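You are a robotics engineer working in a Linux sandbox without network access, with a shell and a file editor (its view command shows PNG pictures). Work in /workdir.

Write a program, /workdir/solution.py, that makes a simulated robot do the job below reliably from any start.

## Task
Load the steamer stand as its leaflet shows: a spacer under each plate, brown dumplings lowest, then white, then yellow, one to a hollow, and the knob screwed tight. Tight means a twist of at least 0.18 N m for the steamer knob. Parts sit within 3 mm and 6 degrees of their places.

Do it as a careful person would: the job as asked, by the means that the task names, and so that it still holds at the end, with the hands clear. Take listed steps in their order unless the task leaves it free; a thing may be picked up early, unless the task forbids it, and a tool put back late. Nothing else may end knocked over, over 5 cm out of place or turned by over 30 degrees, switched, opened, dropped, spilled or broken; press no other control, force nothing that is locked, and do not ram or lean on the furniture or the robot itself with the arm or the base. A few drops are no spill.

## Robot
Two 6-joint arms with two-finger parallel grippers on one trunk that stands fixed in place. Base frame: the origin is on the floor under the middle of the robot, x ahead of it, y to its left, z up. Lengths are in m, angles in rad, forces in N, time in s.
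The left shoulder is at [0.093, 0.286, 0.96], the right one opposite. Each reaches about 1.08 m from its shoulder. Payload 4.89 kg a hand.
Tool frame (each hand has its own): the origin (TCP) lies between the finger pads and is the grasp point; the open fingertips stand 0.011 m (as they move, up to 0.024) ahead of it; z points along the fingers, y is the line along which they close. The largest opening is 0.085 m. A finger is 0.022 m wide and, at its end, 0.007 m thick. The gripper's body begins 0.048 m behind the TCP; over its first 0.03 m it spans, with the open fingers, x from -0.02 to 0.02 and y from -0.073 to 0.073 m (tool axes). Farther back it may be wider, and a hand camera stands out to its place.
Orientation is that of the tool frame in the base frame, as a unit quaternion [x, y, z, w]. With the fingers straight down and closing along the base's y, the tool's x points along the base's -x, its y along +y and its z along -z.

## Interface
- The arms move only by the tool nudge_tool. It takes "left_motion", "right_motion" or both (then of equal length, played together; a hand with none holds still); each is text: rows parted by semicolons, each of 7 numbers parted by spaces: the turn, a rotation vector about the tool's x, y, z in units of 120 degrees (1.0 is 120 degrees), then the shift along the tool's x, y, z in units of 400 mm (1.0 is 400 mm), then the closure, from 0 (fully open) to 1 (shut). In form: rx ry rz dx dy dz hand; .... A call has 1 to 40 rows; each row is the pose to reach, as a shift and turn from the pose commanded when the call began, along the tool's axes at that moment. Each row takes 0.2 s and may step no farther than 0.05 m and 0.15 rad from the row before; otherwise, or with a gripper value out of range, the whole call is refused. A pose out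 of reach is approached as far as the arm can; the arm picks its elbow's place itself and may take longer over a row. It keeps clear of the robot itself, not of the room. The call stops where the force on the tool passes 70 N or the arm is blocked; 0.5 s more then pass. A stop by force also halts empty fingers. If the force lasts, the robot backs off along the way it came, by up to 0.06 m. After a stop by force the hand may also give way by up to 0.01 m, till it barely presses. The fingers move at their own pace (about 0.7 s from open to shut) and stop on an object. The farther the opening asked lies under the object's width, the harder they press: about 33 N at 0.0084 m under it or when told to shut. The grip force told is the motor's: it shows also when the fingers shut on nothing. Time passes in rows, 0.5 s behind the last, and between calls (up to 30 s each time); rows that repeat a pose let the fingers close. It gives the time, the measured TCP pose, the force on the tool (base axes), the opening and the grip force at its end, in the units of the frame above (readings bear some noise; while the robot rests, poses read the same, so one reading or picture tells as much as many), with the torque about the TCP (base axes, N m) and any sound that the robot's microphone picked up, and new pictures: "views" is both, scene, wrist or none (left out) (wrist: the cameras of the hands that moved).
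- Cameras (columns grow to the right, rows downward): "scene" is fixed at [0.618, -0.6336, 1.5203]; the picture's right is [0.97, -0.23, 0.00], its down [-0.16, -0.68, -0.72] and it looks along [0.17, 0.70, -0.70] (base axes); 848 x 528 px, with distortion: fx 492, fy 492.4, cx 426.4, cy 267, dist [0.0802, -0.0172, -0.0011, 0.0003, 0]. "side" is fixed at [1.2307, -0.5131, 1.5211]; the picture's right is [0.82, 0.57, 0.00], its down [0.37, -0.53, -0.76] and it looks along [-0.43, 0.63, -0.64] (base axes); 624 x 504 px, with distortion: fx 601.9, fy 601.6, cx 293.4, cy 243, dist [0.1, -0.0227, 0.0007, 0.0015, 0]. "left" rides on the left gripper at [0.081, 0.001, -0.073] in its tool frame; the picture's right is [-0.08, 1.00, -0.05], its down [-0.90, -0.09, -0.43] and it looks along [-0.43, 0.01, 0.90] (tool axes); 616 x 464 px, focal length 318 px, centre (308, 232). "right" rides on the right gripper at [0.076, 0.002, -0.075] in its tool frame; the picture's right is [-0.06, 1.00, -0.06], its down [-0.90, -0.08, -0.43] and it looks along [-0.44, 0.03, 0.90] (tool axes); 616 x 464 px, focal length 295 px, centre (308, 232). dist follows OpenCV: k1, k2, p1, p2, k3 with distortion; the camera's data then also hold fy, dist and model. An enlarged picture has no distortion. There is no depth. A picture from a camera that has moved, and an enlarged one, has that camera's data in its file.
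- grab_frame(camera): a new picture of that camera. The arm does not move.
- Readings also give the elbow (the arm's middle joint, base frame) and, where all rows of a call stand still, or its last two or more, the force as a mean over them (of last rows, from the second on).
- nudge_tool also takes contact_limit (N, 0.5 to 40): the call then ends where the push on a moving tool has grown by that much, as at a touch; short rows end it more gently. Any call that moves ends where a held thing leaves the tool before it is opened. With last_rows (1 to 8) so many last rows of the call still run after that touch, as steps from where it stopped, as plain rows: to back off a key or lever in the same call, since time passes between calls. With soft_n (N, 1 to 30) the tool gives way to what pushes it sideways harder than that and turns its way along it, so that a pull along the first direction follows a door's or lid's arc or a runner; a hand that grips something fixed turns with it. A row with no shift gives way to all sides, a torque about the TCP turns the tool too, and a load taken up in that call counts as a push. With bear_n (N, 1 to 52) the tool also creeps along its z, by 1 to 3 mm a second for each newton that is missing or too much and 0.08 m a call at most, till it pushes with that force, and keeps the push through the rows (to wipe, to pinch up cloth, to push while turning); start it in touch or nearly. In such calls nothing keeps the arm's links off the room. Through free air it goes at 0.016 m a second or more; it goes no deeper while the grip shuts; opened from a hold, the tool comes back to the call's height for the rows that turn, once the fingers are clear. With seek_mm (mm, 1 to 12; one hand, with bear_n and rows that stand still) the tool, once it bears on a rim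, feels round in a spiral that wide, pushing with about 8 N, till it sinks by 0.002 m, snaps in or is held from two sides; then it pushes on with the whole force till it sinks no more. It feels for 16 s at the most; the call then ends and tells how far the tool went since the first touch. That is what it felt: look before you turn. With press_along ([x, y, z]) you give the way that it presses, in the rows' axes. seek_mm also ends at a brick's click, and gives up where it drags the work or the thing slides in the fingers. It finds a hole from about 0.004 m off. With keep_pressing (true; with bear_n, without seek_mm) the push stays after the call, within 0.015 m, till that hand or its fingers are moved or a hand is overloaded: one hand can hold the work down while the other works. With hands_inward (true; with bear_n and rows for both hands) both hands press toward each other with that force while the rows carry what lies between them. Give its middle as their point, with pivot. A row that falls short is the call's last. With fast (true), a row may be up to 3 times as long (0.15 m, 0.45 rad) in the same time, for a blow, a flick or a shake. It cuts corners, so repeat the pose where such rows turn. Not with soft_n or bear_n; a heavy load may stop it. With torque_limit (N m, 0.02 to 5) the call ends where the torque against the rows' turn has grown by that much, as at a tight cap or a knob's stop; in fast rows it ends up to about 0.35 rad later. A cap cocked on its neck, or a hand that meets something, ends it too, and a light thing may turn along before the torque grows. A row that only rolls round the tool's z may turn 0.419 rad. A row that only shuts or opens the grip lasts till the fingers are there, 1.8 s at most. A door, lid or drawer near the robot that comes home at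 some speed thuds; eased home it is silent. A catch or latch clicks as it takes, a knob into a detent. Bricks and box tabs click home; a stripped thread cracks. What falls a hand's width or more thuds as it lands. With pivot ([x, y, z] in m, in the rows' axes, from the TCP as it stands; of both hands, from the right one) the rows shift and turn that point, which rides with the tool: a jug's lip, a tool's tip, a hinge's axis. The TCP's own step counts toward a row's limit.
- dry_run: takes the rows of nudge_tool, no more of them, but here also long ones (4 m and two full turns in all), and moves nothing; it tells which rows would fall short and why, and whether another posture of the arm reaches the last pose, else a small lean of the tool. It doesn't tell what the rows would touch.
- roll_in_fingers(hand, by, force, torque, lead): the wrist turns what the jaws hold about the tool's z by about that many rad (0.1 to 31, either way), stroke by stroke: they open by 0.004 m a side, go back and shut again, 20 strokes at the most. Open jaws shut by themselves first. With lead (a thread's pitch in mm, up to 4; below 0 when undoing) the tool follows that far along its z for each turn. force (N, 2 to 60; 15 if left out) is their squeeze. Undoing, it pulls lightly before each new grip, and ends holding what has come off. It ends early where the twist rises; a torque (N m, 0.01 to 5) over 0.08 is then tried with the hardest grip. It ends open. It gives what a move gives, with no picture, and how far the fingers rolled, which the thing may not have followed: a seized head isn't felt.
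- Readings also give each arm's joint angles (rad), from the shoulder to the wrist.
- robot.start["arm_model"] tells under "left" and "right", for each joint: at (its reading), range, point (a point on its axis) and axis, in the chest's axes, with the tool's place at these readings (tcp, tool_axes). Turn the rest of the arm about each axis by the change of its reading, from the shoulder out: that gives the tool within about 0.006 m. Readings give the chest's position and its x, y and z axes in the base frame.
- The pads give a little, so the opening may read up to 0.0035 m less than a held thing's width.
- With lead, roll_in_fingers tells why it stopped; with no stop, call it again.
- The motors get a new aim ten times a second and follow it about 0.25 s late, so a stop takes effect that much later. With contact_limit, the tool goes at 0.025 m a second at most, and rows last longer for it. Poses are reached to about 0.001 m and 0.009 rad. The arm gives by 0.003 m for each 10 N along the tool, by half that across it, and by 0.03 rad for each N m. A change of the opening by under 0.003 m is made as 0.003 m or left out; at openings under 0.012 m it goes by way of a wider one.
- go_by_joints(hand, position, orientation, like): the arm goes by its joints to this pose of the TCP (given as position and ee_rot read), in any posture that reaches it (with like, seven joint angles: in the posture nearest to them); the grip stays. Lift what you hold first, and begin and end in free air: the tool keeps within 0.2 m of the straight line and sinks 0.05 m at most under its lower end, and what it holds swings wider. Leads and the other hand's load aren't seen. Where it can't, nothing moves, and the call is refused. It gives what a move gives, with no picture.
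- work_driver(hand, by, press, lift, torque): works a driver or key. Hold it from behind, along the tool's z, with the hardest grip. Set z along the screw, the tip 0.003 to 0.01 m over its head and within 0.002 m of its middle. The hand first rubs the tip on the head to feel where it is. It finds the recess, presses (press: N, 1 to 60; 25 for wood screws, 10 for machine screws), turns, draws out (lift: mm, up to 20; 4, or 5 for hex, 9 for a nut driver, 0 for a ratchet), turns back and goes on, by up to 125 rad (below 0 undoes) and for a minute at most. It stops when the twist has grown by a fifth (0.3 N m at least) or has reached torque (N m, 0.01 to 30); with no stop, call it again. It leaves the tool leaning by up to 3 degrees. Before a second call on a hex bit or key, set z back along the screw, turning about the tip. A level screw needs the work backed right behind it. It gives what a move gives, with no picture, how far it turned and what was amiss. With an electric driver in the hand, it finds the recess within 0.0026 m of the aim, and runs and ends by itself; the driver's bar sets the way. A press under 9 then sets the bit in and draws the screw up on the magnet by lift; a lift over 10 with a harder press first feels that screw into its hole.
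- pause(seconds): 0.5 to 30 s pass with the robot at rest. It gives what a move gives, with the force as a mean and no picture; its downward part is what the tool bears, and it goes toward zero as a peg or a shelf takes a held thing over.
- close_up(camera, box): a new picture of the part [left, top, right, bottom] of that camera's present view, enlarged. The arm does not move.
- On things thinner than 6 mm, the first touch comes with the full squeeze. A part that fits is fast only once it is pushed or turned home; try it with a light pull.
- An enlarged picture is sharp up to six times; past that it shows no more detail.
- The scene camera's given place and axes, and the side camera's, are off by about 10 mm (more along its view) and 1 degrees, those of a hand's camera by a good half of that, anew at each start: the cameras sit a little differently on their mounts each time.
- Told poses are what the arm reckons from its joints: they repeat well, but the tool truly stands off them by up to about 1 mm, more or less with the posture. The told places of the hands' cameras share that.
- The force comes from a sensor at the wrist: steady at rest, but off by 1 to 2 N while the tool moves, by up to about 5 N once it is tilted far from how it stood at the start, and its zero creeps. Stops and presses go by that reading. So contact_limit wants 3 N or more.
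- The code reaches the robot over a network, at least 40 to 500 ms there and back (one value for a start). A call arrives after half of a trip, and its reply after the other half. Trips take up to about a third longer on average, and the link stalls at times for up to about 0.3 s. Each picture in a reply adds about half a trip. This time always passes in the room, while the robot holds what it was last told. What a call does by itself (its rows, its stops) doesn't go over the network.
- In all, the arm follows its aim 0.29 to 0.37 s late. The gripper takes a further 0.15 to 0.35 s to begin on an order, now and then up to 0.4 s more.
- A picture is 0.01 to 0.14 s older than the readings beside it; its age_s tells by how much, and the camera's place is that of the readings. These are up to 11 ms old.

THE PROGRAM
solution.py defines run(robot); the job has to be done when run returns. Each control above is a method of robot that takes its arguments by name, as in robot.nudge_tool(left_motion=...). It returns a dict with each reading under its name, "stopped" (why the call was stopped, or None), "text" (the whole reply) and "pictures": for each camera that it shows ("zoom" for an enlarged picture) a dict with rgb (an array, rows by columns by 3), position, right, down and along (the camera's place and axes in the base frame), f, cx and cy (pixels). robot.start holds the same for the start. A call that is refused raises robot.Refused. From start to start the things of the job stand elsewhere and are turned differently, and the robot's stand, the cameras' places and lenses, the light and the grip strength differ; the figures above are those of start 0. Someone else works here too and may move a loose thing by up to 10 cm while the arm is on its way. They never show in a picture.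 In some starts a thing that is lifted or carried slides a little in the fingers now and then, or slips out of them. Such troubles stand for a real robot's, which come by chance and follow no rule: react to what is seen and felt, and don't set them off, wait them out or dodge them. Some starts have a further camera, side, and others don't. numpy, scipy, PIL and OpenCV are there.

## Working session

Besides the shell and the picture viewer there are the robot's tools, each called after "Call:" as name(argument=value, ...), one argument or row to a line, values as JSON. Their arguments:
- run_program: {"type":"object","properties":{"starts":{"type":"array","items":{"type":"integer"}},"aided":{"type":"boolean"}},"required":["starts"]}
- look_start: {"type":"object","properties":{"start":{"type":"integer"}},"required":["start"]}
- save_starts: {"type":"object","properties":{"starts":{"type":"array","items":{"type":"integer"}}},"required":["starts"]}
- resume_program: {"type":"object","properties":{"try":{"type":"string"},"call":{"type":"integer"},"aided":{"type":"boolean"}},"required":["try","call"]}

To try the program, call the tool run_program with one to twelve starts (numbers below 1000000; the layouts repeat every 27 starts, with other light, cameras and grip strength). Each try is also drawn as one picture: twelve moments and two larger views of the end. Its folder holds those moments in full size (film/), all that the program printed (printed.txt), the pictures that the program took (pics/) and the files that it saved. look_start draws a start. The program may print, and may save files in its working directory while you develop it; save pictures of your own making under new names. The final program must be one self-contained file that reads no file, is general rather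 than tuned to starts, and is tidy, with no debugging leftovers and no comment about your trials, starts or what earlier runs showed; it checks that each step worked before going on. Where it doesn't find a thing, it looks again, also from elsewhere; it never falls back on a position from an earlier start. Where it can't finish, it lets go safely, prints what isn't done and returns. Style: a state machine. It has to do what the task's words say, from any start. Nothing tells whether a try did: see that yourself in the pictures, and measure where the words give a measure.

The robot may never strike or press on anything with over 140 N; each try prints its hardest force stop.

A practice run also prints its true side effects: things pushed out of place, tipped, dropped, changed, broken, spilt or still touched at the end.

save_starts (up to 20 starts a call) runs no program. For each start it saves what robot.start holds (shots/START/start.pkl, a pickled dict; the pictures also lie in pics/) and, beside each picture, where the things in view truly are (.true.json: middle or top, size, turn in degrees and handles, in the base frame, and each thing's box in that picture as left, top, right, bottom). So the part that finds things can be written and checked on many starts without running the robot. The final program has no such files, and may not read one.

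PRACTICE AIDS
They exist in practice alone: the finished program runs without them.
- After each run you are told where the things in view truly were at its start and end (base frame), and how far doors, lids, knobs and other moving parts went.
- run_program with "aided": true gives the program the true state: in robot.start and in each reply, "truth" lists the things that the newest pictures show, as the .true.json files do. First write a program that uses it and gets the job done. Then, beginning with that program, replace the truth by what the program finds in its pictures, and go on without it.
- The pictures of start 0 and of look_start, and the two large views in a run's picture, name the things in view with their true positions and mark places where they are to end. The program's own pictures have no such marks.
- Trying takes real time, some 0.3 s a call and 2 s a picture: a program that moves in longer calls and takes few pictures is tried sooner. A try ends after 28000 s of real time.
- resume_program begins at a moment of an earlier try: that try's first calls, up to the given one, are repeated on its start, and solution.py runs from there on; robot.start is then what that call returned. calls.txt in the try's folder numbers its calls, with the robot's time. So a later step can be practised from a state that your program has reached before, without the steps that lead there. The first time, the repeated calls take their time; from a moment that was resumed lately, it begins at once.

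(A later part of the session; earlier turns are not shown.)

```bash
cd /workdir/dev; cat src/15_shapes.py src/30_fit.py
```

```text
# ---------------------------------------------------------------- the things of the job

class Shape:
    """A solid of revolution about z, given in mm at its nominal size.

    pieces: convex profiles of (radius, height); rings: creases (x, y, z, radius, slopes of the normals of
    the faces that show them, in degrees); detail: how closely real things follow the profiles;
    grips: how high over its foot the fingertips may end, best first; width: across it there;
    tone: its brightness, red over green and green over blue, as logarithms against the table's.
    """
    CELL = 0.25 * MM

    def __init__(self, name, pieces, grips, width, rings=(), detail=0.12, tone=None, soft=False):
        self.name, self.tone, self.soft, self.detail = name, tone, soft, detail * MM
        self.grips, self.width = np.array(grips) * MM, width * MM
        profiles = [np.array(piece) * MM for piece in pieces]
        self.radius, self.height = np.concatenate(profiles).max(0)
        circle = heading(np.linspace(0, 2 * np.pi, 72, endpoint=False))
        self.pieces = [np.concatenate([r * circle + z * UP for r, z in profile]) for profile in profiles]
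        self.rings = [((r * circle + (x, y, z)) * MM, np.array(slopes) * DEG) for x, y, z, r, *slopes in rings]
        section = np.zeros((1200, 600), np.uint8)
        for profile in profiles:
            corners = np.concatenate([profile, profile[::-1] * (-1, 1)]) / self.CELL + (0, 200)
            cv2.fillPoly(section, [np.round(corners).astype(np.int32)], 1)
        self.section = self.CELL * (ndimage.distance_transform_edt(1 - section)
                                    - ndimage.distance_transform_edt(section) + section)

    def likeness(self, logs):
        """How well colours, as logarithms against the table's, match this shape's: from 0 to 1."""
        tone = np.stack([logs.mean(-1), logs[..., 0] - logs[..., 1], logs[..., 1] - logs[..., 2]], -1)
        spread = np.r_[0.4, 0.07 + 0.16 * np.abs(np.subtract(self.tone[1:], (0.16, -0.04)))]
        return np.exp(-0.5 * norm((tone - self.tone) / spread) ** 2)


QUARTERS = heading(np.arange(4) * 90 * DEG)
HOLLOWS = (43.7 * QUARTERS + 3 * UP) * MM
COLLAR_HEIGHT = 12.4 * MM


def tube_end(radius, z, side):
    """The creases of a chamfered tube's upper (side 1) or lower (side -1) end."""
    return [(0, 0, z - side * depth, r, *(side * np.array(slopes))) for depth, r, *slopes in
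            ((0.7, radius, 0, 45), (0, radius - 0.7, 45, 90), (0, 5.1, 90), (0.7, 4.4, 90, 135))]


STAND = Shape("stand", [[(67.5, 0), (67.5, 5.5), (15.5, 12.4)], [(4, 12.4), (4, 189.3), (2.6, 190.7)]],
              grips=[150], width=8, rings=[(0, 0, 5.5, 67.5, 0, 82), (0, 0, 12.4, 15.5, 90), (0, 0, 190.7, 2.6, 45, 90)])
SPACER = Shape("spacer", [[(9.3, 0), (10, 0.7), (10, 23.3), (9.3, 24)]],
               grips=[9], width=20, rings=tube_end(10, 24, 1) + tube_end(10, 0, -1))
PLATE = Shape("plate", [[(77.2, 10.8), (78, 12), (77.2, 13)], [(11, 12.4), (11, 29.3), (10.3, 30)]],
              grips=[14.2], width=22,
              rings=tube_end(11, 30, 1) + [(43.7 * x, 43.7 * y, 12.4, 25.1, 90) for x, y, _ in QUARTERS]
              + [(r * x, r * y, 12.4, 2.3, 90) for r in (50.5, 62.7) for x, y, _ in QUARTERS @ turn(45 * DEG * UP)])
KNOB = Shape("knob", [[(9.5, 0), (9.5, 16)], [(9.5, 16), (14.5, 20.5), (15.6, 24), (15.6, 34), (13.3, 37)]],
             grips=[19, 23], width=31, rings=[(0, 0, 37, 13.3, 40, 90), (0, 0, 0, 4.4, -90)],
             detail=0.35, tone=(-0.5, 0.15, -0.04))
BROWN = Shape("brown dumpling", [[(12, 0), (16.6, 3.3), (17.9, 8), (17.9, 13.5), (16.6, 18), (12.5, 21), (3, 22)]],
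              grips=[6.5, 10.8], width=36, detail=0.35, tone=(0.1, 0.47, 0.25), soft=True)
WHITE = Shape("white dumpling", [[(17 * np.cos(a), 14.5 + 17 * np.sin(a)) for a in np.linspace(-58.5, 85, 14) * DEG]],
              grips=[8.5, 11], width=34, rings=[(0, 0, 0, 8.9, -55, -90)], detail=0.3, tone=(0.8, 0.16, -0.04), soft=True)
YELLOW = Shape("yellow dumpling", [[(14, 0), (16.2, 2), (17.6, 8.5), (17, 14), (14, 20.5), (1.2, 35.5)]],
               grips=[6.5, 10.8], width=35.2, detail=0.45, tone=(0.4, 0.3, 0.6), soft=True)
DUMPLINGS = BROWN, WHITE, YELLOW


class Thing:
    """A shape at a pose; the pose's origin is the middle of its foot."""

    def __init__(self, shape, pose, scale):
        self.shape, self.pose, self.scale = shape, pose, scale

    @property
    def height(self):
        return self.shape.height * self.scale

    @property
    def radius(self):
        return self.shape.radius * self.scale

    @property
    def width(self):
        return self.shape.width * self.scale

    @property
    def extent(self):
        return np.hypot(self.radius, self.height / 2)

    @property
    def middle(self):
        return self.pose.map(UP * self.height / 2)

    @property
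    def top(self):
        return self.pose.map(UP * self.height)

    def at_pose(self, pose):
        return Thing(self.shape, pose, self.scale)

    def spins(self, period, step):
        """Its pose, turned about its own axis by each step of the period."""
        return [self.pose @ Pose(np.zeros(3), turn(spin * UP)) for spin in np.arange(0, period - step / 2, step)]

    def distance(self, points):
        """From its surface to each point; negative inside."""
        local = (points - self.pose.at) @ self.pose.axes / (self.scale * Shape.CELL)
        cells = np.stack([local[..., 2] + 200.5, np.hypot(local[..., 0], local[..., 1]) + 0.5], -1)
        inside = np.clip(cells, 0, np.array(self.shape.section.shape) - 1)
        rows, columns = np.moveaxis(inside.astype(int), -1, 0)
        return self.scale * (self.shape.section[rows, columns] + 0.7 * Shape.CELL * norm(cells - inside))

    def hides(self, points, eye):
        rays, hidden = unit(eye - points), np.zeros(len(points), bool)
        nearest = np.sum((self.middle - points) * rays, 1)
        chord = np.sqrt(np.maximum(self.extent ** 2 - norm(self.middle - points) ** 2 + nearest ** 2, 0))
        levels = (np.array([[0], [self.height]]) - (points - self.pose.at) @ self.pose.axis) / (
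            rays @ self.pose.axis + 1e-9)
        enter = np.maximum(np.maximum(nearest - chord, levels.min(0)), MM)
        leave = np.minimum(nearest + chord, levels.max(0))
        through = leave > enter
        if through.any():
            samples = points[through] + np.linspace(enter[through], leave[through], 32)[..., None] * rays[through]
            hidden[through] = self.distance(samples).min(0) < -0.4 * MM
        return hidden

    def outline(self, picture):
        """Points on the edges that face the camera, and the edges' normals in the picture."""
        points, normals = [], []
        for corners, slopes in [(piece, ()) for piece in self.shape.pieces] + self.shape.rings:
            corners = self.pose.map(corners * self.scale)
            pixels = picture.project(corners)
            hull = cv2.convexHull(pixels.astype(np.float32), returnPoints=False)[:, 0]
            hull = np.append(hull, hull[0])
            sides = np.diff(corners[hull], axis=0)
            run = np.append(0, np.cumsum(norm(sides)))
            count = int(160 * np.sqrt(run[-1])) + 1
            part, side = np.modf(np.interp((np.arange(count) + 0.5) * run[-1] / count, run, np.arange(len(run))))
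            side, facing = side.astype(int), np.ones(count, bool)
            edge = corners[hull[side]] + part[:, None] * sides[side]
            for slope in slopes:
                face = np.cos(slope) * unit(edge - corners.mean(0)) + np.sin(slope) * self.pose.axis
                facing &= np.sum(face * unit(picture.pose.at - edge), 1) > 0.02
            points.append(edge[facing])
            normals.append(unit(np.diff(pixels[hull], axis=0)[side[facing], ::-1] * (1, -1)))
        return np.concatenate(points), np.concatenate(normals)


# ---------------------------------------------------------------- fitting shapes to pictures

def visible(points, picture, things):
    """Which points the picture shows, unhidden by the things and by the fingers."""
    seen = picture.shows(points, 4)
    for arm, told, gap in picture.hands:
        to_tool = arm.calibrated(told).inverse()
        eye = to_tool.map(picture.pose.at)
        cuts = (finger_boxes(gap) - eye)[..., None] / (to_tool.map(points) - eye + 1e-12).T
        enter, leave = cuts.min(1).max(1), cuts.max(1).min(1)
        seen &= ~np.any((enter < leave) & (enter < 0.99) & (leave > 0), 0)
    for thing in things:
        if seen.any():
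            seen[seen] = ~thing.hides(points[seen], picture.pose.at)
    return seen


def edge_field(logs):
    """Edges as complex numbers of length up to one, at twice the angle of their normals."""
    smooth = cv2.GaussianBlur(logs, (0, 0), 0.8)
    x, y = (cv2.Sobel(smooth, -1, 1 - k, k, scale=1 / 8) for k in (0, 1))
    xx, yy, xy = (cv2.transform(product, np.ones((1, 3))) for product in (x * x, y * y, x * y))
    return (xx - yy + 2j * xy) * (1 / (xx + yy + 0.05 ** 2))


@functools.lru_cache(24)
def shrunk_edges(picture, shrink):
    small = cv2.resize(picture.rgb, None, fx=shrink, fy=shrink, interpolation=cv2.INTER_AREA)
    return np.pad(edge_field(log_colours(small)), 1)


def log_colours(rgb):
    return np.log(rgb.astype(np.float32) + 12)


def freedoms(slide=0.0, rise=0.0, tip=0.0, spin=0.0, grow=0.0, axes=np.eye(3)):
    """How far a fit may move things along and about the axes, as rows of shift, turn and growth."""
    rows = np.diag(np.r_[np.ones(2) * slide, rise, np.ones(2) * tip, spin, grow])
    rows[:, :3], rows[:, 3:6] = rows[:, :3] @ axes.T, rows[:, 3:6] @ axes.T
    return rows[norm(rows) > 0]


class Fit:
    """Moves things, as one body, till their outlines lie on the edges in the pictures.

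    rows: the freedoms; others: things that may hide them; starts: other poses of the first thing to begin from.
    Afterwards, thing is the first of them as fitted, and quality the share of the outlines that was found.
    """

    def __init__(self, things, pictures, rows, others=(), starts=None):
        self.pictures, self.rows, self.others = pictures, rows, list(others)
        self.random, self.quality = np.random.default_rng(0), 0.0
        size = max(thing.extent for thing in things)
        sweeps = norm(rows[:, :3]) + size * (norm(rows[:, 3:6]) + rows[:, 6])
        blur, outcomes = min(sweeps.max() / 4, size / 12, 2.5 * MM), []
        for start in starts or [things[0].pose]:
            self.given = [thing.at_pose(start @ things[0].pose.inverse() @ thing.pose) for thing in things]
            self.values = np.zeros(len(rows))
            outcomes.append((self.search(blur, np.inf), self.given, self.values))
        _, self.given, self.values = max(outcomes, key=lambda outcome: outcome[0])
        finest = max(things[0].shape.detail, 0.7 / max((p.pixels_per_metre(things[0].middle) for p in pictures), default=1))
        while blur > 1.5 * finest:
            blur = max(blur / 2.2, finest)
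            self.search(blur, 4.5 * blur)
        for reach in (3 * finest, 1.5 * finest):
            self.refine(reach)
        self.things = self.moved()
        self.thing = self.things[0]

    def moved(self):
        change, pivot = self.values @ self.rows, self.given[0].middle
        return [Thing(thing.shape, thing.pose.turned(turn(change[3:6]), pivot).shifted(change[:3]),
                      thing.scale * (1 + change[6])) for thing in self.given]

    def outlines(self):
        """For each picture: the outline's pixels, its normals, and how the pixels follow the values."""
        things = self.moved()
        for picture in self.pictures:
            points, normals = map(np.concatenate, zip(*(thing.outline(picture) for thing in things)))
            seen = visible(points, picture, things + self.others)
            if seen.sum() >= 12:
                points, pixels = points[seen], picture.project(points[seen])
                flow = (self.rows[:, None, :3] + cross(self.rows[:, None, 3:6], points - things[0].middle)
                        + self.rows[:, None, 6:] * (points - things[0].pose.at))
                slopes = (picture.project(points + 1e-3 * flow) - pixels) / 1e-3
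                yield picture, picture.pixels_per_metre(points.mean(0)), pixels, normals[seen], slopes

    def search(self, blur, span):
        """A narrowing random search, which moves the outlines by about span at most, for their best
        agreement with the edges at that blur. Returns this agreement."""
        views, count = [], len(self.rows)
        stiffness = np.eye(count)
        for picture, density, pixels, normals, slopes in self.outlines():
            shrink = 0.8 ** np.clip(np.round(np.log(blur * density) / np.log(1.25)), 0, 15)
            some = slice(None, None, len(pixels) // 200 + 1)
            views.append((shrunk_edges(picture, shrink), (pixels[some] + 0.5) * shrink + 1,
                          (normals[some] @ (1, -1j)) ** 2, slopes[:, some] * shrink))
            across = np.sum(slopes * normals, 2) / (density * span)
            stiffness += across @ across.T / (len(pixels) * len(self.pictures))
        amounts, directions = np.linalg.eigh(stiffness)
        basis = (directions / np.sqrt(amounts)).T
        trials = self.random.uniform(-1, 1, (min(50 * 2 ** count, 1200), count))
        trials[0] = 0
        for scatter in np.geomspace(0.25, 0.02, 3 + count):
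            steps = trials @ basis
            scores = -0.5 * norm(self.values + steps) ** 2
            for field, pixels, normals, slopes in views:
                spots = (pixels + np.tensordot(steps, slopes, 1)).astype(int)
                rows, columns = (np.clip(spots[..., 1 - k], 0, field.shape[k] - 1) for k in (0, 1))
                scores += (field[rows, columns] @ normals).real
            best = trials[np.argsort(-scores)[:10]]
            trials = np.repeat(best, 16, 0)
            trials = np.where(self.random.random(trials.shape) < 0.3 / count,
                              self.random.uniform(-1, 1, trials.shape),
                              trials + self.random.normal(0, scatter, trials.shape))
            trials = np.concatenate([best, trials])
        self.values = self.values + best[0] @ basis
        return scores.max() / (20 + sum(len(pixels) for _, pixels, _, _ in views))

    def refine(self, reach):
        """Draws the outlines to the nearest edges, to a fraction of a pixel."""
        parts = []
        for picture, density, pixels, normals, slopes in self.outlines():
            offsets, strengths = nearest_edges(picture, pixels, normals, max(reach * density, 1.5))
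            noise = norm(np.array([0.5, 0.0004 * picture.focal, self.given[0].shape.detail * density]))
            parts.append((np.sum(slopes * normals, 2).T / noise, offsets / noise, strengths))
        if parts:
            slopes, offsets, strengths = map(np.concatenate, zip(*parts))
            step = np.zeros(len(self.values))
            for _ in range(6):
                weighted = slopes.T * 0.3 * strengths / (1 + (offsets - slopes @ step) ** 2 / 2)
                step = np.linalg.solve(weighted @ slopes + np.eye(len(step)), weighted @ offsets - self.values)
            self.values = self.values + step
            self.quality = np.mean(strengths / (1 + (offsets - slopes @ step) ** 4 / 16))


def nearest_edges(picture, pixels, normals, reach):
    """How far along each normal the likeliest edge lies, and how clear it is, from 0 to 1."""
    stride = max(reach / 6, 1)
    steps = np.arange(-np.ceil(reach / stride) - 2, np.ceil(reach / stride) + 3) * stride
    smooth = cv2.GaussianBlur(picture.rgb.astype(np.float32) + 12, (0, 0), min(0.5 + reach / 6, 1.5) * stride)
    spots = (pixels[:, None] + steps[:, None] * normals[:, None]).astype(np.float32)
    slope = np.stack([cv2.remap(cv2.Sobel(smooth, -1, 1 - k, k, scale=stride / 8), spots, None, cv2.INTER_LINEAR)
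                      for k in (0, 1)], -1) @ (1, 1j) * (normals @ (1, -1j))[:, None, None]
    slope /= cv2.remap(smooth, spots, None, cv2.INTER_LINEAR).mean(1, keepdims=True)
    across, along = norm(slope.real), norm(slope.imag)
    before, peak, after = across[:, :-2], across[:, 1:-1], across[:, 2:]
    clear = (peak > np.maximum(before, after)) * peak ** 2 / (peak ** 2 + 4 * along[:, 1:-1] ** 2 + 0.02 ** 2)
    best = np.argmax(clear * peak ** 0.25 * np.exp(-0.5 * (steps[1:-1] / reach) ** 2), 1)
    chosen = np.arange(len(pixels)), best
    return (steps[best + 1] + stride * np.clip(peak_offset(before[chosen], peak[chosen], after[chosen]), -1, 1),
            clear[chosen])


def colour_match(thing, pictures, others):
    """How well the pictures show the thing's colour where it should be: from 0 to 1. Bare metal has none."""
    if thing.shape.tone is None:
        return 1.0
    matches = []
    for picture in pictures:
        points = thing.middle + 0.75 * (thing.outline(picture)[0] - thing.middle)
        columns, rows = np.round(picture.project(points[visible(points, picture, others)])).astype(int).T
        if len(rows) > 8:
            logs = log_colours(cv2.blur(picture.rgb, (3, 3))[rows, columns]) - picture.arm.table_colour
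            matches.append(np.median(thing.shape.likeness(logs)))
    return np.median(matches) if matches else 0.0
```

```bash
cd /workdir/dev; cat src/40_over.py
```

```text
# ---------------------------------------------------------------- finding things on the table

class Overview:
    """Several pictures laid over each other as seen from above."""

    def __init__(self, pictures, table):
        self.pictures, self.table, self.grid = pictures, table, Grid(1.5 * MM)
        self.layers, self.table_colours = [], []
        for picture in pictures:
            ground = picture.on_level(pixel_grid(picture)[2::4, 2::4], table)
            nearness = np.exp(-(norm(ground - picture.pose.at) / 0.45) ** 3)
            weight = nearness * visible(ground.reshape(-1, 3), picture, []).reshape(nearness.shape)
            weight = cv2.resize(cv2.erode(weight, np.ones((5, 5)), borderValue=0), picture.rgb.shape[1::-1])
            logs = log_colours(picture.rgb)
            self.table_colours.append(np.median(logs[table_mask(picture, table)], 0))
            self.layers.append(np.dstack([logs - self.table_colours[-1], weight]).astype(np.float32))

    def table_colour(self, arm):
        return np.median([colour for colour, p in zip(self.table_colours, self.pictures) if p.arm is arm], 0)

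    @functools.lru_cache(4)
    def blend(self, height, feature=lambda logs: logs):
        """The weighted mean of a feature of the pictures, on the level so high over the table."""
        total, weights = 0, 0.01
        for picture, layer in zip(self.pictures, self.layers):
            flat = self.grid.from_above(picture, layer, self.table + height)
            total += np.atleast_3d(feature(flat[..., :3])) * flat[..., 3:]
            weights += flat[..., 3:]
        return np.squeeze(total / weights)

    def ring_votes(self, edges, radius):
        """How well a circle of that radius about each cell lies on the edges."""
        steps = np.arange(-np.ceil(radius / self.grid.cell) - 3, np.ceil(radius / self.grid.cell) + 4)
        offsets = steps + 1j * steps[:, None]
        ring = np.exp(-(np.abs(offsets) - radius / self.grid.cell) ** 2)
        kernel = ring / ring.sum() * np.exp(2j * np.angle(offsets))
        return sum(cv2.filter2D(part(edges).copy(), -1, part(kernel).copy()) for part in (np.real, np.imag))

    def peaks(self, votes, apart, count):
        """The places of the best cells, best first."""
        best = votes >= ndimage.maximum_filter(votes, 2 * int(apart / self.grid.cell) + 1)
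        return self.grid.places()[best][np.argsort(-votes[best])[:count]]

    def nearest_pictures(self, point, things):
        showing = [picture for picture in self.pictures if visible(point[None], picture, things)[0]]
        return sorted(showing, key=lambda picture: norm(picture.pose.at - point))[:5]

    def scale(self):
        """The size of the set against its nominal one, by the rims of the plates."""
        rims = self.blend(12 * MM, edge_field)
        sizes = np.arange(0.85, 1.15, 0.014)
        votes = (self.ring_votes(rims, size * PLATE.radius) for size in sizes)
        return sizes[np.argmax([v[self.grid.index(self.peaks(v, 0.06, 3))].sum() for v in votes])]

    def votes(self, shape, scale, lift=0.0):
        """How much each cell looks like the middle of such a thing, standing so high over the table."""
        height, *radii = MM * scale * np.array(
            {STAND: (4, 67.5), PLATE: (12, 78), SPACER: (24, 10, 4.6), KNOB: (28, 15.2)}.get(shape, (16, 17.6)))
        edges = self.blend(lift + height, edge_field)
        votes = np.mean([self.ring_votes(edges, radius) for radius in radii], 0)
        if shape.tone is not None:
            colours = self.blend(lift + height)
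            if shape is KNOB:
                colours = colours - cv2.GaussianBlur(np.minimum(colours.mean(2), 0.2), (0, 0), 25)[..., None]
            votes += 0.7 * cv2.GaussianBlur(shape.likeness(colours), (0, 0), 4)
        return votes

    def surfaces(self):
        """Where the table lies bare, and where the tray's leaf is."""
        def bare(logs):
            hue = cv2.blur(np.diff(logs), (3, 3))
            return (norm(hue) < 0.09) & (logs.mean(2) < 0.6)

        def leaf(logs):
            return (logs[..., 1] - logs[..., 2] > 0.3) & (logs[..., 0] - logs[..., 1] < 0.05)

        tray = np.zeros(self.grid.size[::-1], np.uint8)
        green = largest_patch(self.blend(4 * MM, leaf) > 0.5)
        if green.any():
            corners = cv2.boxPoints(cv2.minAreaRect(cv2.findNonZero(green.astype(np.uint8))))
            cv2.fillConvexPoly(tray, np.round(corners).astype(np.int32), 1)
        return largest_patch(self.blend(0, bare) > 0.4), tray > 0


def largest_patch(mask):
    labels, count = ndimage.label(cv2.medianBlur(mask.astype(np.uint8), 5))
    return labels == 1 + np.argmax(np.bincount(labels.ravel())[1:]) if count else labels > 0


LOADING_ORDER = [shape for dumpling in DUMPLINGS for shape in (SPACER, PLATE, *[dumpling] * 4)] + [KNOB]
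LEAF_HEIGHT, TRAY_HEIGHT, TRAY_BORDER = 4 * MM, 9 * MM, 24 * MM
CLEARLY_SEEN, SEEN = 0.47, 0.33


class Bench:
    """What is known of the table: the stand with what is on it (stack), and the loose things."""

    def __init__(self, table):
        self.table, self.scale, self.stack, self.loose = table, None, [], []
        self.grid = self.relief = self.room = None

    @property
    def stand(self):
        return self.stack[0]

    @property
    def crown(self):
        """The highest plate on the stand, or the stand itself."""
        return [thing for thing in self.stack if thing.shape in (STAND, PLATE)][-1]

    def things(self, without=()):
        return [thing for thing in self.stack + self.loose if thing not in without]

    def still_to_load(self):
        return LOADING_ORDER[len(self.stack) - 1:]

    def seats(self):
        """Where the foot of the next thing may go."""
        if self.still_to_load()[0].soft:
            return [seat for seat in self.crown.pose.map(HOLLOWS * self.scale)
                    if all(norm(thing.pose.at - seat) > 10 * MM for thing in self.stack)]
        height = COLLAR_HEIGHT * self.scale + sum(t.height for t in self.stack if t.shape in (SPACER, PLATE))
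        return [self.stand.pose.at + height * UP]

    def take_stock(self, pictures):
        """Adds to the stack what the pictures show on the next seats."""
        while self.still_to_load():
            guesses = [Thing(self.still_to_load()[0], Pose(seat, self.crown.pose.axes), self.scale) for seat in self.seats()]
            quality, seen = max((self.identify(guess, pictures, 2.5 * MM) for guess in guesses), key=lambda pair: pair[0])
            if quality < (0.62 if seen.shape.soft else CLEARLY_SEEN):
                break
            self.stack.append(seen)

    def follow_stand(self, pictures):
        """Fits the stack anew near where it was; returns whether it is there."""
        fit = Fit(self.stack, pictures, freedoms(slide=6 * MM, spin=(self.crown.shape is PLATE) * 6 * DEG), self.loose)
        if fit.quality > 0.38:
            for thing, seen in zip(self.stack, fit.things):
                thing.pose = seen.pose
        return fit.quality > 0.38

    def ground(self, point):
        """The height of the table or the tray's leaf under the point."""
        return self.table + min(self.relief[self.grid.index(point)], LEAF_HEIGHT * self.scale)

    def survey(self, overview):
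        """Finds the things that are still to be loaded."""
        self.grid, self.loose = overview.grid, []
        bare, leaf = overview.surfaces()
        for shape in (PLATE, *DUMPLINGS, SPACER, KNOB):
            self.chart(bare, leaf)
            self.find_loose(overview, shape)
        self.chart(bare, leaf)

    def chart(self, bare, leaf):
        """Maps how high the tray and what stands behind the free table rise, and how far they are."""
        def distance_to(mask):
            return self.grid.cell * cv2.distanceTransform((~mask).astype(np.uint8), cv2.DIST_L2, 5)

        places, tray = self.grid.places(), distance_to(leaf) < TRAY_BORDER * self.scale
        known = bare | tray
        for thing in self.things():
            known |= norm(places - thing.middle[:2]) < thing.radius + 4 * MM
        known = distance_to(distance_to(known) > 0.03) > 0.03
        holes, _ = ndimage.label(~known)
        known |= np.bincount(holes.ravel())[holes] * self.grid.cell ** 2 < 0.03
        self.relief = (3 * distance_to(known) * (places[..., 0] > 0.8)
                       + self.scale * np.where(leaf, LEAF_HEIGHT, tray * TRAY_HEIGHT))
        self.room = distance_to(tray | ~known) - distance_to(known)

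    def find_stand(self, overview):
        first, self.scale = not self.stack, self.scale or overview.scale()
        stack = self.stack or [Thing(STAND, Pose(UP * self.table), self.scale)]
        crown = stack[0] if first else self.crown
        votes = overview.votes(crown.shape, self.scale, crown.pose.at[2] - self.table)
        rows = freedoms(slide=6 * MM, spin=(crown.shape is PLATE) * 9 * DEG, grow=first * 0.02)
        fits = []
        for place in overview.peaks(votes, 0.04, 3):
            shift = np.r_[place - crown.pose.at[:2], 0]
            starts = stack[0].spins(90 * DEG, (15 if crown.shape is PLATE else 90) * DEG)
            fits.append(Fit(stack, overview.nearest_pictures(crown.middle + shift, []), rows,
                            starts=[start.shifted(shift) for start in starts]))
        best = max(fits, key=lambda fit: fit.quality)
        if best.quality < SEEN:
            raise Setback("the stand is not seen")
        self.stack, self.scale = best.things, best.thing.scale

    def find_loose(self, overview, shape):
        wanted, found = self.still_to_load().count(shape), []
        if not wanted:
            return
        votes = overview.votes(shape, self.scale) * (self.room > -0.02 - 1.5 * shape.radius)
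        for place in overview.peaks(votes, shape.radius, wanted + 8):
            ground = self.table if self.room[self.grid.index(place)] < 0 else self.ground(place)
            guess = Thing(shape, Pose((*place, ground)), self.scale)
            if all(thing.distance(guess.middle) > 6 * MM for thing in self.things() + [t for _, t in found]):
                found.append(self.identify(guess, overview.nearest_pictures(guess.middle, self.stack), 8 * MM))
            if sum(quality > CLEARLY_SEEN for quality, _ in found) == wanted:
                break
        found.sort(key=lambda pair: -pair[0])
        self.loose += [thing for quality, thing in found[:wanted] if quality > SEEN]

    def identify(self, guess, pictures, doubt):
        """Looks for the thing near the guess; returns how surely it is there, and the thing as it lies."""
        others = self.things(without=[guess])
        rows = freedoms(slide=doubt, spin=(guess.shape is PLATE) * 9 * DEG)
        fit = Fit([guess], pictures, rows, others, guess.spins(90 * DEG, 15 * DEG) if guess.shape is PLATE else None)
        return fit.quality * min(colour_match(fit.thing, pictures, others) / 0.25, 1), fit.thing
```

```bash
cd /workdir/dev; cat src/50_plan.py
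```

```text
# ---------------------------------------------------------------- planning

HOVER = 0.06
FINGER_PLAY = 5 * MM
HOLLOW_DEPTH = 9.4 * MM
ANY_LEAN = np.array([0, 15, -15, 28, -28, 37, -37, 45, -45, -52]) * DEG


@dataclasses.dataclass
class Errand:
    """One arm takes a thing to one of the seats, which are on the stand if it loads, else on the table."""
    arm: Arm
    thing: Thing
    pick: Pose
    seats: list
    loads: bool


def loading_leans(shape):
    """The leans of the hand against the thing's axis at which it can be loaded, best first."""
    if shape.soft:
        return np.array([0, 8, -8, 16, -16, 24, -24, 32]) * DEG
    return np.array([0] if shape is KNOB else [38, 35, 43]) * DEG


def grips(thing, leans):
    """Poses of the tool on the thing, each with its lean, its height and a cost."""
    for lean, (rank, height) in itertools.product(leans, enumerate(thing.shape.grips * thing.scale)):
        axes, bite = attitude(0, lean), 9 * MM
        pinch = UP * (height + 0.011 * abs(np.sin(lean)) + bite * np.cos(lean))
        grip = Pose(pinch - axes[:, 2] * (fingertip(thing.width) - bite), axes)
        for pose in thing.spins(2 * np.pi, (15 if thing.shape.soft else 10) * DEG):
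            yield pose @ grip, (lean, height), (15 if thing.shape.soft else 6) * abs(lean - leans[0]) + 8 * rank


class Planner:
    """Chooses grips, places and routes at which the arms keep clear of everything known."""

    def __init__(self, body, bench):
        self.body, self.bench = body, bench

    def clearances(self, balls, things):
        """How far the balls keep from the ground and from each thing near them."""
        points, radii, bench = balls[:, :3], balls[:, 3], self.bench
        ground = bench.table + np.minimum(bench.relief[bench.grid.index(points)], 0.32)
        gaps = [np.min(points[:, 2] - radii - ground)]
        for thing, distances in zip(things, cdist([thing.middle for thing in things] + [UP], points) - radii):
            near = distances < thing.extent + 0.02
            if near.any():
                gaps.append(np.min(thing.distance(points[near]) - radii[near]))
        return np.array(gaps)

    def strain(self, arm, pose, thing, things, rise=HOVER):
        """The cost of having the hand at this pose, opened round the thing; infinite where it cannot be."""
        if pose.axis[2] > -0.5 or not (arm.reaches(pose) and arm.reaches(pose.shifted(rise * UP))):
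            return np.inf
        gap = thing.width + 2 * FINGER_PLAY
        ahead = pose.shifted(pose.axis * (fingertip(thing.width) - fingertip(gap)))
        gaps = self.clearances(arm.balls(ahead, gap), things) / MM
        if gaps.min() < 0.5:
            return np.inf
        yaw = bearing(-pose.axes[:, 0])
        return np.sum(np.maximum(8 - gaps, 0) ** 2) / 6 + 1.2 * abs(wrap(yaw - arm.azimuth(pose)))

    def picks(self, arm, thing, leans, things):
        """The grips that the arm can take: (cost, pose, kind of grip)."""
        if norm(level(thing.middle - arm.base)) < 1.12:
            for pose, kind, cost in grips(thing, leans):
                cost += self.strain(arm, pose, thing, things)
                if cost < np.inf:
                    yield cost, pose, kind

    def set_down(self, errand, hold, upright):
        """The tool's pose that has the held thing at that upright pose, and the pose it comes down from."""
        thing, pose = errand.thing, upright @ hold.inverse()
        floor = upright.at[2] + (errand.loads and thing.shape.soft) * HOLLOW_DEPTH * thing.scale
        tips = pose.map(np.array([(side * 0.011, 0, fingertip(thing.width)) for side in (1, -1)]))
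        pose = pose.shifted(UP * max(floor + 1.5 * MM - tips[:, 2].min(), 0.4 * MM))
        over_rod = errand.loads and not thing.shape.soft
        return pose, pose.shifted(UP * (self.bench.stand.top[2] + 8 * MM - upright.at[2] if over_rod else 0.045))

    def placing(self, errand, hold):
        """The best upright pose for the held thing on one of its seats, with its cost."""
        thing, crown = errand.thing, self.bench.crown
        things, best = self.bench.things(without=[thing]), (np.inf, None)
        in_line = errand.loads and thing.shape is PLATE and crown.shape is PLATE
        for step, extra in [(90, 0), (10, 20)] if in_line else [(15, 0)]:
            for seat in errand.seats:
                for upright in thing.at_pose(Pose(seat, crown.pose.axes)).spins(2 * np.pi, step * DEG):
                    pose, above = self.set_down(errand, hold, upright)
                    cost = extra + self.strain(errand.arm, pose, thing, things, above.at[2] + 0.02 - pose.at[2])
                    if cost < best[0]:
                        best = cost, upright
            if best[1]:
                break
        return best

    def errand(self, candidates, seats, loads):
        """The cheapest way to take one of the things to one of the seats, or None."""
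        options = []
        for arm, thing in itertools.product(self.body.arms, candidates):
            leans = loading_leans(thing.shape) if loads else ANY_LEAN
            stretch = 12 * norm(level(thing.middle - arm.base))
            options += [(cost + stretch, kind, Errand(arm, thing, pose, seats, loads))
                        for cost, pose, kind in self.picks(arm, thing, leans, self.bench.things(without=[thing]))]
        least, best, placings = np.inf, None, {}
        for cost, kind, errand in sorted(options, key=lambda option: option[0]):
            if cost >= least:
                break
            key = errand.arm, errand.pick if errand.thing.shape is PLATE and loads else kind
            if key not in placings:
                placings[key] = self.placing(errand, errand.pick.inverse() @ errand.thing.pose)[0]
            if cost + placings[key] < least:
                least, best = cost + placings[key], errand
        return best

    def free_spots(self, thing, radius):
        """Places on the bare table with that much room about them for the thing."""
        bench = self.bench
        spots = np.array([(x, y, bench.table) for x in np.arange(0.5, 1, 0.015) for y in np.arange(-0.6, 0.5, 0.015)])
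        free = bench.room[bench.grid.index(spots)] > radius
        for other in bench.things(without=[thing]):
            free &= norm(level(spots - other.middle)) > radius + other.radius + 0.06 * (other is bench.stand)
        return spots[free]

    def can_pick(self, arm, thing, things):
        return any(True for _ in self.picks(arm, thing, loading_leans(thing.shape), things))

    def stand_errand(self):
        """Moves the stand, if from another place the arms can load it with less handling; else None."""
        bench, stand = self.bench, self.bench.stand

        def awkwardness(spots, arm, thing):
            plumb = thing.shape not in (SPACER, PLATE)
            if norm(level(thing.middle - arm.base)) > (0.99 if plumb else 1.05):
                return np.ones(len(spots))
            return np.interp(norm(level(spots - arm.base)), (0.84, 0.89) if plumb else (0.88, 1.06), (0, 1))

        spots = np.vstack([stand.pose.at, self.free_spots(stand, PLATE.radius * bench.scale + 0.012)])
        reach = np.min([norm(level(spots - arm.base)) for arm in self.body.arms], 0)
        costs = 50 * (reach > 0.865) + 2 * norm(spots - spots[0]) + 0.6 * (np.arange(len(spots)) > 0)
        for thing in bench.loose:
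            costs += np.min([awkwardness(spots, arm, thing) for arm in self.body.arms], 0)
        options = []
        for k in spread_out(spots, costs, 0.04, 8):
            moved = stand.at_pose(Pose(spots[k]))
            blocked = sum(not any(self.can_pick(arm, thing, bench.things(without=[stand, thing]) + [moved])
                                  for arm in self.body.arms) for thing in bench.loose)
            options.append((costs[k] + 2 * blocked, k))
        for _, k in sorted(options):
            errand = self.errand([stand], [spots[k]], loads=False) if k else None
            if errand or not k:
                return errand
        return None

    def aside_errand(self, thing):
        """Sets the thing down at a place from which it can be loaded; None if that cannot be done."""
        loader = min(self.body.arms, key=lambda arm: norm(self.bench.stand.middle - arm.base))
        spots = self.free_spots(thing, thing.radius + 0.025)
        costs = norm(spots - thing.middle) + sum(
            (8 if arm is loader else 2) * np.maximum(norm(level(spots - arm.base)) - 0.86, 0) for arm in self.body.arms)
        for k in spread_out(spots, costs, 0.05, 12):
            if self.can_pick(loader, thing.at_pose(Pose(spots[k])), self.bench.things(without=[thing])):
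                errand = self.errand([thing], [spots[k]], loads=False)
                if errand:
                    return errand
        return None

    def next_errand(self):
        bench, shape = self.bench, self.bench.still_to_load()[0]
        candidates = [thing for thing in bench.loose if thing.shape is shape]
        if not candidates:
            raise Setback(f"no loose {shape.name} is seen")
        errand = self.errand(candidates, bench.seats(), loads=True)
        neighbours = sorted(bench.loose, key=lambda thing: min(norm(thing.middle - c.middle) for c in candidates))
        for thing in neighbours[:len(candidates) + 3]:
            errand = errand or self.aside_errand(thing)
        if not errand:
            raise Setback(f"no arm can take a {shape.name}")
        return errand

    def route(self, arm, goal, load=None, without=()):
        """Waypoints to the goal at the least height that is clear; load is the held thing in the tool's frame."""
        start, things = arm.pose(), self.bench.things(without)
        cargo = load.pose.map(np.concatenate(load.shape.pieces)[::3] * load.scale) if load else np.zeros((0, 3))

        def clear(pose):
            balls = np.r_[arm.balls(pose, max(arm.gap(), arm.opening)), np.c_[pose.map(cargo), np.zeros(len(cargo))]]
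            return self.clearances(balls, things).min() > 15 * MM

        for height in max(start.at[2], goal.at[2]) + np.arange(0, 0.32, 0.016):
            ends = start.at_height(height), goal.at_height(height)
            if height > self.bench.table + 0.33 or all(map(clear, arm.path(ends, 0.02, ends[0]))):
                break
        return [ends[0], ends[0], ends[1], ends[1], goal]


def spread_out(spots, costs, apart, count):
    """The indices of the cheapest spots that lie at least so far apart."""
    chosen = []
    for k in np.argsort(costs):
        if len(chosen) < count and all(norm(spots[k] - spots[other]) > apart for other in chosen):
            chosen.append(k)
    return chosen
```

```bash
cd /workdir/dev; cat src/60_job.py; cat hook.py hook2.py
```

```text
# ---------------------------------------------------------------- the job

class State(enum.Enum):
    CALIBRATE = enum.auto()
    SURVEY = enum.auto()
    PLAN = enum.auto()
    APPROACH = enum.auto()
    GRASP = enum.auto()
    CARRY = enum.auto()
    THREAD = enum.auto()
    LOWER = enum.auto()
    SCREW = enum.auto()
    RELEASE = enum.auto()
    INSPECT = enum.auto()
    RECOVER = enum.auto()
    WITHDRAW = enum.auto()
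    DONE = enum.auto()


# Views of the left hand, mirrored for the right one: x, y, height over the table, yaw and lean in degrees.
OVERVIEW = [(0.7, 0.5, 0.33, 0, -10), (0.87, 0.5, 0.32, 0, 0), (0.87, 0.16, 0.32, 0, 0), (0.7, 0.17, 0.33, 0, -10)]
SIDE_VIEWS = [(0.62, 0.45, 0.28, 30, 20), (0.88, 0.45, 0.34, 90, -10), (0.75, 0.33, 0.3, 140, 0),
              (0.8, 0.25, 0.28, -25, 36), (0.7, 0.2, 0.3, -65, 5), (0.88, 0.25, 0.34, -110, -10)]
SOFT_SQUEEZES = 5.5 * MM, 8.6 * MM
FEELERS = [np.zeros(3), *1.8 * MM * heading(np.array([0, 3, 1, 4, 2, 5]) * 60 * DEG)]
THREAD_PITCH_MM = 1.25
MOST_SETBACKS_A_STEP = 6


class Job:
    """The state machine. Each state's method does its step, checks it and returns the next state."""

    def __init__(self, robot):
        self.body = Body(robot)
        self.bench = self.planner = self.errand = self.hold = self.target = None
        self.stand_placed, self.setbacks, self.pictures = False, 0, []

    def run(self):
        state = State.CALIBRATE
        while state is not State.DONE:
            try:
                state = getattr(self, state.name.lower())()
            except (Setback, self.body.robot.Refused) as setback:
                print(f"{state.name.lower()}: {str(setback).split(';')[0]}")
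                self.setbacks += 1
                state = State.DONE if state is State.WITHDRAW else State.RECOVER

    # ------------------------------------------------------------ moving and looking

    def look_from(self, views, table):
        pictures = []
        for arm in self.body.arms:
            arm.opening = FULL_GAP
        for x, y, height, yaw, lean in views:
            self.body.move({arm: [Pose((x, arm.side * y, table + height), attitude(arm.side * yaw * DEG, lean * DEG))]
                            for arm in self.body.arms}, settle=2)
            pictures += [arm.picture() for arm in self.body.arms]
        return pictures

    def travel(self, arm, goal):
        carries = self.hold and arm is self.errand.arm
        route = (self.planner.route(arm, goal, self.errand.thing.at_pose(self.hold), [self.errand.thing])
                 if carries else self.planner.route(arm, goal))
        stopped = arm.move(*route, settle=1)
        if stopped or norm(arm.pose().at - arm.within_reach(goal).at) > 8 * MM:
            raise Setback(f"the {arm.name} arm did not arrive ({stopped})")

    def settle_at(self, arm, pose):
        """Takes the hand the last bit of the way."""
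        miss = arm.pose().inverse() @ pose
        if (norm(miss.at) > 0.9 * MM or miss.tilt > 0.5 * DEG) and arm.move(pose, step=0.01, settle=1):
            raise Setback(f"the {arm.name} arm was stopped")

    def keep_watch(self, arm):
        """Takes the arm out of the way, with its camera on the stand."""
        at = np.array([0.52, arm.side * 0.5, self.bench.table + 0.34])
        sight = self.bench.stand.middle - at
        pose = Pose(at, attitude(bearing(sight), angle_between(unit(sight), -UP) - 30 * DEG))
        if norm(arm.pose().at - at) > 0.02 or angle_between(arm.pose().axis, pose.axis) > 10 * DEG:
            self.travel(arm, pose)

    def both_views(self, point, radius):
        return [arm.close_up(point, radius) for arm in self.body.arms]

    def follow(self, seen):
        """Takes over where the errand's thing was seen, and moves the pick along; returns by how much."""
        errand = self.errand
        shift = seen.middle - errand.thing.middle
        errand.thing.pose, errand.pick = seen.pose, errand.pick.shifted(shift)
        return norm(shift)

    def holds(self):
        """Whether the fingers feel the errand's thing."""
        arm = self.errand.arm
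        return arm.gap() > 4 * MM and arm.squeeze() > 1.2

    def measure_hold(self):
        """Sees how the thing sits in the fingers."""
        arm, thing = self.errand.arm, self.errand.thing
        if not self.holds():
            raise Setback(f"the {thing.shape.name} is not in the fingers")
        tool = arm.pose()
        thing.pose, pads = tool @ self.hold, np.roll(tool.axes, 1, 1)
        pictures = self.both_views(thing.middle, thing.extent + 12 * MM)
        fit = Fit([thing], pictures, freedoms(0.8 * MM, 0.8 * MM, 0.3 * DEG, 0.5 * DEG, axes=pads), self.bench.things([thing]))
        slid = Fit([thing], pictures, freedoms(7 * MM, 0.8 * MM, 0.3 * DEG, 8 * DEG, axes=pads), self.bench.things([thing]))
        if slid.quality > fit.quality + 0.08:
            fit = slid
        if fit.quality < SEEN:
            raise Setback(f"the {thing.shape.name} is not seen in the fingers")
        if fit is slid or not thing.shape.soft:
            thing.pose, self.hold = fit.thing.pose, tool.inverse() @ fit.thing.pose

    def check_stand(self):
        """Makes sure of where the stand is."""
        stand = self.bench.stand
        if not self.bench.follow_stand(self.both_views(stand.middle, stand.extent + 0.01)):
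            self.bench.find_stand(Overview([arm.picture() for arm in self.body.arms], self.bench.table))

    # ------------------------------------------------------------ states

    def calibrate(self):
        guess = self.body.left.base[2] - 0.2
        pictures = self.look_from([(0.68, y, 0.34, 0, -10) for y in (0.28, 0.48)], guess)
        table = np.mean([table_height_by_parallax(*pictures[k::2], guess) for k in (0, 1)])
        pictures += self.look_from(SIDE_VIEWS + OVERVIEW[:0:-1], table)
        table, misfit = calibrate(self.body.arms, pictures, table)
        if misfit > MM:
            raise Setback("the pictures of the table do not agree")
        self.bench = Bench(table)
        self.planner = Planner(self.body, self.bench)
        overview = Overview(pictures, table)
        for arm in self.body.arms:
            arm.table_colour = overview.table_colour(arm)
        self.bench.find_stand(overview)
        self.bench.survey(overview)
        return State.PLAN

    def survey(self):
        bench = self.bench
        overview = Overview(self.look_from(OVERVIEW + SIDE_VIEWS[::-1], bench.table), bench.table)
        bench.find_stand(overview)
        del bench.stack[bench.stack.index(bench.crown) + 1:]
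        for arm in self.body.arms:
            self.keep_watch(arm)
        bench.loose = []
        bench.take_stock(self.both_views(bench.crown.top, bench.crown.extent + 0.02)
                         + overview.nearest_pictures(bench.crown.top, []))
        bench.survey(overview)
        return State.PLAN

    def plan(self):
        if not self.bench.still_to_load():
            return State.WITHDRAW
        self.errand = None if self.stand_placed else self.planner.stand_errand()
        self.stand_placed = self.errand is None
        self.errand = self.errand or self.planner.next_errand()
        return State.APPROACH

    def approach(self):
        arm = self.errand.arm
        self.keep_watch(self.body.other(arm))
        self.travel(arm, self.errand.pick.shifted(HOVER * UP))
        arm.set_opening(self.errand.thing.width + 2 * FINGER_PLAY)
        thing = self.errand.thing
        self.pictures = [arm.close_up(thing.middle, thing.extent + 0.013)]
        quality, seen = self.bench.identify(thing, self.pictures, 8 * MM)
        if quality < SEEN:
            raise Setback(f"the {thing.shape.name} is not where it was")
        return State.PLAN if self.follow(seen) > 3 * MM else State.GRASP

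    def grasp(self):
        arm, thing = self.errand.arm, self.errand.thing
        if arm.move(self.errand.pick, step=5 * MM, contact_limit=4):
            raise Setback(f"the hand met something on its way to the {thing.shape.name}")
        self.pictures.append(arm.close_up(thing.middle, thing.extent + 0.01))
        fit = Fit([thing], self.pictures, freedoms(slide=1.5 * MM, rise=MM), self.bench.things(without=[thing]))
        self.follow(fit.thing)
        self.settle_at(arm, self.errand.pick)
        hold = arm.pose().inverse() @ thing.pose
        self.hold = hold.shifted((0, -hold.at[1], 0))
        for squeeze in SOFT_SQUEEZES if thing.shape.soft else [thing.width]:
            arm.move(opening=thing.width - squeeze, settle=1)
            if arm.squeeze() > 1.8:
                break
        arm.move(self.errand.pick.shifted(0.025 * UP), step=0.01, settle=1)
        self.measure_hold()
        return State.CARRY

    def carry(self):
        arm, thing = self.errand.arm, self.errand.thing
        for _ in range(4):
            _, self.target = self.planner.placing(self.errand, self.hold)
            if not self.target:
                break
            self.travel(arm, self.planner.set_down(self.errand, self.hold, self.target)[1])
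            self.measure_hold()
            if self.errand.loads:
                self.check_stand()
                self.errand.seats = self.bench.seats()
                self.target.at = min(self.errand.seats, key=lambda seat: norm(seat - self.target.at))
            above = self.planner.set_down(self.errand, self.hold, self.target)[1]
            if norm(above.at - arm.pose().at) < 4 * MM and angle_between(above.axis, arm.pose().axis) < 3 * DEG:
                self.settle_at(arm, above)
                return State.THREAD if self.errand.loads and not thing.shape.soft else State.LOWER
        raise Setback(f"the {thing.shape.name} cannot be brought over its place")

    def thread(self):
        arm, thing = self.errand.arm, self.errand.thing
        _, above = self.planner.set_down(self.errand, self.hold, self.target)
        for feeler in FEELERS:
            self.settle_at(arm, above.shifted(feeler))
            stopped = arm.move(above.shifted(feeler - 0.018 * UP), step=2 * MM, contact_limit=4)
            if not self.holds():
                raise Setback(f"the {thing.shape.name} left the fingers")
            if thing.shape is KNOB:
                return State.SCREW
            if not stopped:
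                return State.LOWER
            arm.move(above.shifted(feeler))
        raise Setback(f"the {thing.shape.name} does not go on the rod")

    def lower(self):
        arm, thing = self.errand.arm, self.errand.thing
        pose, _ = self.planner.set_down(self.errand, self.hold, self.target)
        stopped = arm.move(pose, step=5 * MM, contact_limit=12 if self.errand.loads and not thing.shape.soft else 4)
        if arm.pose().at[2] > pose.at[2] + 3 * MM:
            raise Setback(f"the {thing.shape.name} did not go down ({stopped})")
        return State.RELEASE

    def screw(self):
        arm = self.errand.arm
        for _ in range(5):
            self.body.call("roll_in_fingers", hand=arm.name, by=31, lead=THREAD_PITCH_MM, torque=0.25)
            arm.reckon(arm.told_pose())
            self.both_views(self.bench.stand.top, 0.06)
        return State.RELEASE

    def release(self):
        arm, thing = self.errand.arm, self.errand.thing
        arm.set_opening(thing.width + 2 * FINGER_PLAY)
        thing.pose, self.hold = self.target, None
        arm.move(arm.aim().shifted(HOVER * UP), step=0.02, settle=1)
        return State.INSPECT

    def inspect(self):
        bench, thing = self.bench, self.errand.thing
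        if thing is bench.stand:
            self.check_stand()
        elif self.errand.loads:
            count = len(bench.stack)
            bench.loose.remove(thing)
            bench.take_stock(self.both_views(thing.middle, thing.extent + 0.02))
            if len(bench.stack) != count + 1:
                raise Setback(f"the {thing.shape.name} is not seen in its place")
            self.setbacks = 0
        return State.PLAN

    def recover(self):
        if self.hold and not self.holds():
            self.hold = None
        if self.setbacks > 2 or self.hold:
            return State.WITHDRAW
        if self.errand:
            self.errand.arm.set_opening(self.errand.thing.width + 2 * FINGER_PLAY)
            self.keep_watch(self.errand.arm)
        return State.SURVEY if self.bench else State.CALIBRATE

    def withdraw(self):
        for arm in self.body.arms:
            self.keep_watch(arm)
        print("left to load:", len(self.bench.still_to_load()))
        return State.DONE


def run(robot):
    Job(robot).run()

# ======================= dev hook
import pickle as _pk, time as _time, sys as _sys
np.set_printoptions(precision=4, suppress=True, linewidth=200)
_LOG=open('log.txt','w')
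def log(*a):
    print(*a,file=_LOG); _LOG.flush()
class Tap:
    """records every call and reply"""
    def __init__(s,r):
        s._r=r; s.start=r.start; s.Refused=r.Refused; s._f=open('tape.pkl','wb'); s.n=0; s.truth=r.start.get('truth'); s._dump('start',{},r.start)
    def _dump(s,name,kw,rep):
        rep=dict(rep)
        if rep.get('pictures'): rep['pictures']={k:{a:b for a,b in p.items() if a!='rgb'} for k,p in rep['pictures'].items()}
        _pk.dump((s.n,name,kw,rep),s._f); s._f.flush()
    def __getattr__(s,name):
        def f(**kw):
            rep=getattr(s._r,name)(**kw); s.n+=1; s._dump(name,kw,rep)
            if rep.get('truth'): s.truth=rep['truth']
            extra=[x[:150] for x in rep['text'].split('\n') if not x.startswith(('left_','right_','time_s','chest','left joints','right joints','taken')) and 'times; it has' not in x]
            if extra: log('   #%d %s t=%s:'%(s.n,name,rep.get('time_s')),' | '.join(x.split('; the commanded')[0] for x in extra))
            return rep
        return f

import traceback as _tb
_NAMES={'steamer stand':STAND,'spacer tube':SPACER,'steamer plate':PLATE,'jaggery dumpling':BROWN,'rice dumpling':WHITE,'saffron dumpling':YELLOW,'steamer knob':KNOB}
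_G={'state':'','k':0}
def _overlay(p,things,others,size=308):
    c=p.project(np.mean([t.middle for t in things],0)); r=min(max(max(t.extent for t in things)*p.pixels_per_metre(things[0].middle)*1.5,4),310); k=size/(2*r); o=np.clip(c,[r,min(r,232)],[616-r,max(464-r,232)])-r
    im=cv2.warpAffine(np.ascontiguousarray(p.rgb[...,::-1]),np.array([[k,0,-k*o[0]],[0,k,-k*o[1]]]),(size,size),flags=cv2.INTER_LINEAR)
    im=(255*(im/255.)**0.8).astype(np.uint8)
    for t in things:
        P,N=t.outline(p); v=visible(P,p,list(things)+list(others))
        for u in (p.project(P[v])-o)*k: cv2.circle(im,tuple(int(x) for x in np.round(u*16)),14,(255,255,0),-1,cv2.LINE_AA,4)
    return im
def _vs_truth(t):
    c=[x for x in (_G['tap'].truth or []) if _NAMES.get(x['name']) is t.shape]
    if not c: return ''
    x=min(c,key=lambda x:norm(np.array(x['centre'])-t.middle)); d=(t.middle-x['centre'])*1e3
    return 'truth: d=%s tilt=%s'%(np.round(d,1),x.get('tilt')) if norm(d)<40 else ''
_fit0=Fit.__init__
def _fit(self,things,pictures,rows,others=(),*a,**kw):
    _fit0(self,things,pictures,rows,others,*a,**kw); _G['k']+=1; t=self.thing
    log('  fit%d %s%s q=%.2f at %s moved %s tilt %.1f'%(_G['k'],t.shape.name[:6],'+%d'%(len(things)-1) if len(things)>1 else '',self.quality,np.round(t.middle,4),np.round((t.middle-things[0].middle)*1e3,1),t.pose.tilt/DEG),_vs_truth(t))
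    if pictures: cv2.imwrite('f%03d_%s_%s.jpg'%(_G['k'],_G['state'],t.shape.name[:5]),np.hstack([_overlay(p,self.things,others) for p in pictures[:2]]))
    ser=lambda L:[(x.shape.name,x.pose.at,x.pose.axes,x.scale) for x in L]
    _pk.dump(dict(k=_G['k'],state=_G['state'],things=ser(things),others=ser(others),rows=rows,pics=[p.n for p in pictures],out=ser(self.things),q=self.quality,truth=_G['tap'].truth),_G['fits']); _G['fits'].flush()
Fit.__init__=_fit
_pic0=Picture.__init__
def _pic(self,*a): _pic0(self,*a); self.n=_G['tap'].n
Picture.__init__=_pic
def _wrap(name):
    f=getattr(Job,name)
    def g(self):
        _G['state']=name; t=_time.process_time(); log('%s  #%d t=%s'%(name.upper(),_G['tap'].n,self.body.readings['time_s']))
        try: r=f(self)
        except Exception as e: log('  !!',repr(e) if isinstance(e,Setback) else _tb.format_exc()); raise
        finally:
            if name in('calibrate','survey') and self.bench:
                b=self.bench; _pk.dump(dict(table=b.table,scale=b.scale,relief=np.float16(b.relief),room=np.float16(b.room),n=len(b.stack),things=[(x.shape.name,x.pose.at,x.pose.axes,x.scale) for x in b.things()],arms=[(a.mount_error.at,a.mount_error.axes,a.joint_errors,a.mount.at,a.mount.axes,a.table_colour) for a in self.body.arms]),open('bench%04d.pkl'%_G['tap'].n,'wb'))
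        e=self.errand
        if name=='plan' and e: log('  ',e.arm.name,e.thing.shape.name,np.round(e.thing.middle,3),'att',np.round(attitude_angles(e.pick.axes)/DEG),'load' if e.loads else 'aside %s'%np.round(e.seats[0],3),'cpu %.1f'%(_time.process_time()-t))
        if name in('grasp','carry','lower'): log('   gap %.1f squeeze %.1f force %s att %s'%(e.arm.gap()*1e3,e.arm.squeeze(),e.arm.force(),np.round(attitude_angles(e.arm.pose().axes)/DEG,1)))
        return r
    setattr(Job,name,g)
for _s in State:
    if _s is not State.DONE: _wrap(_s.name.lower())
def run(robot):
    _G['tap']=Tap(robot); _G['fits']=open('fits.pkl','wb'); Job(_G['tap']).run()
```

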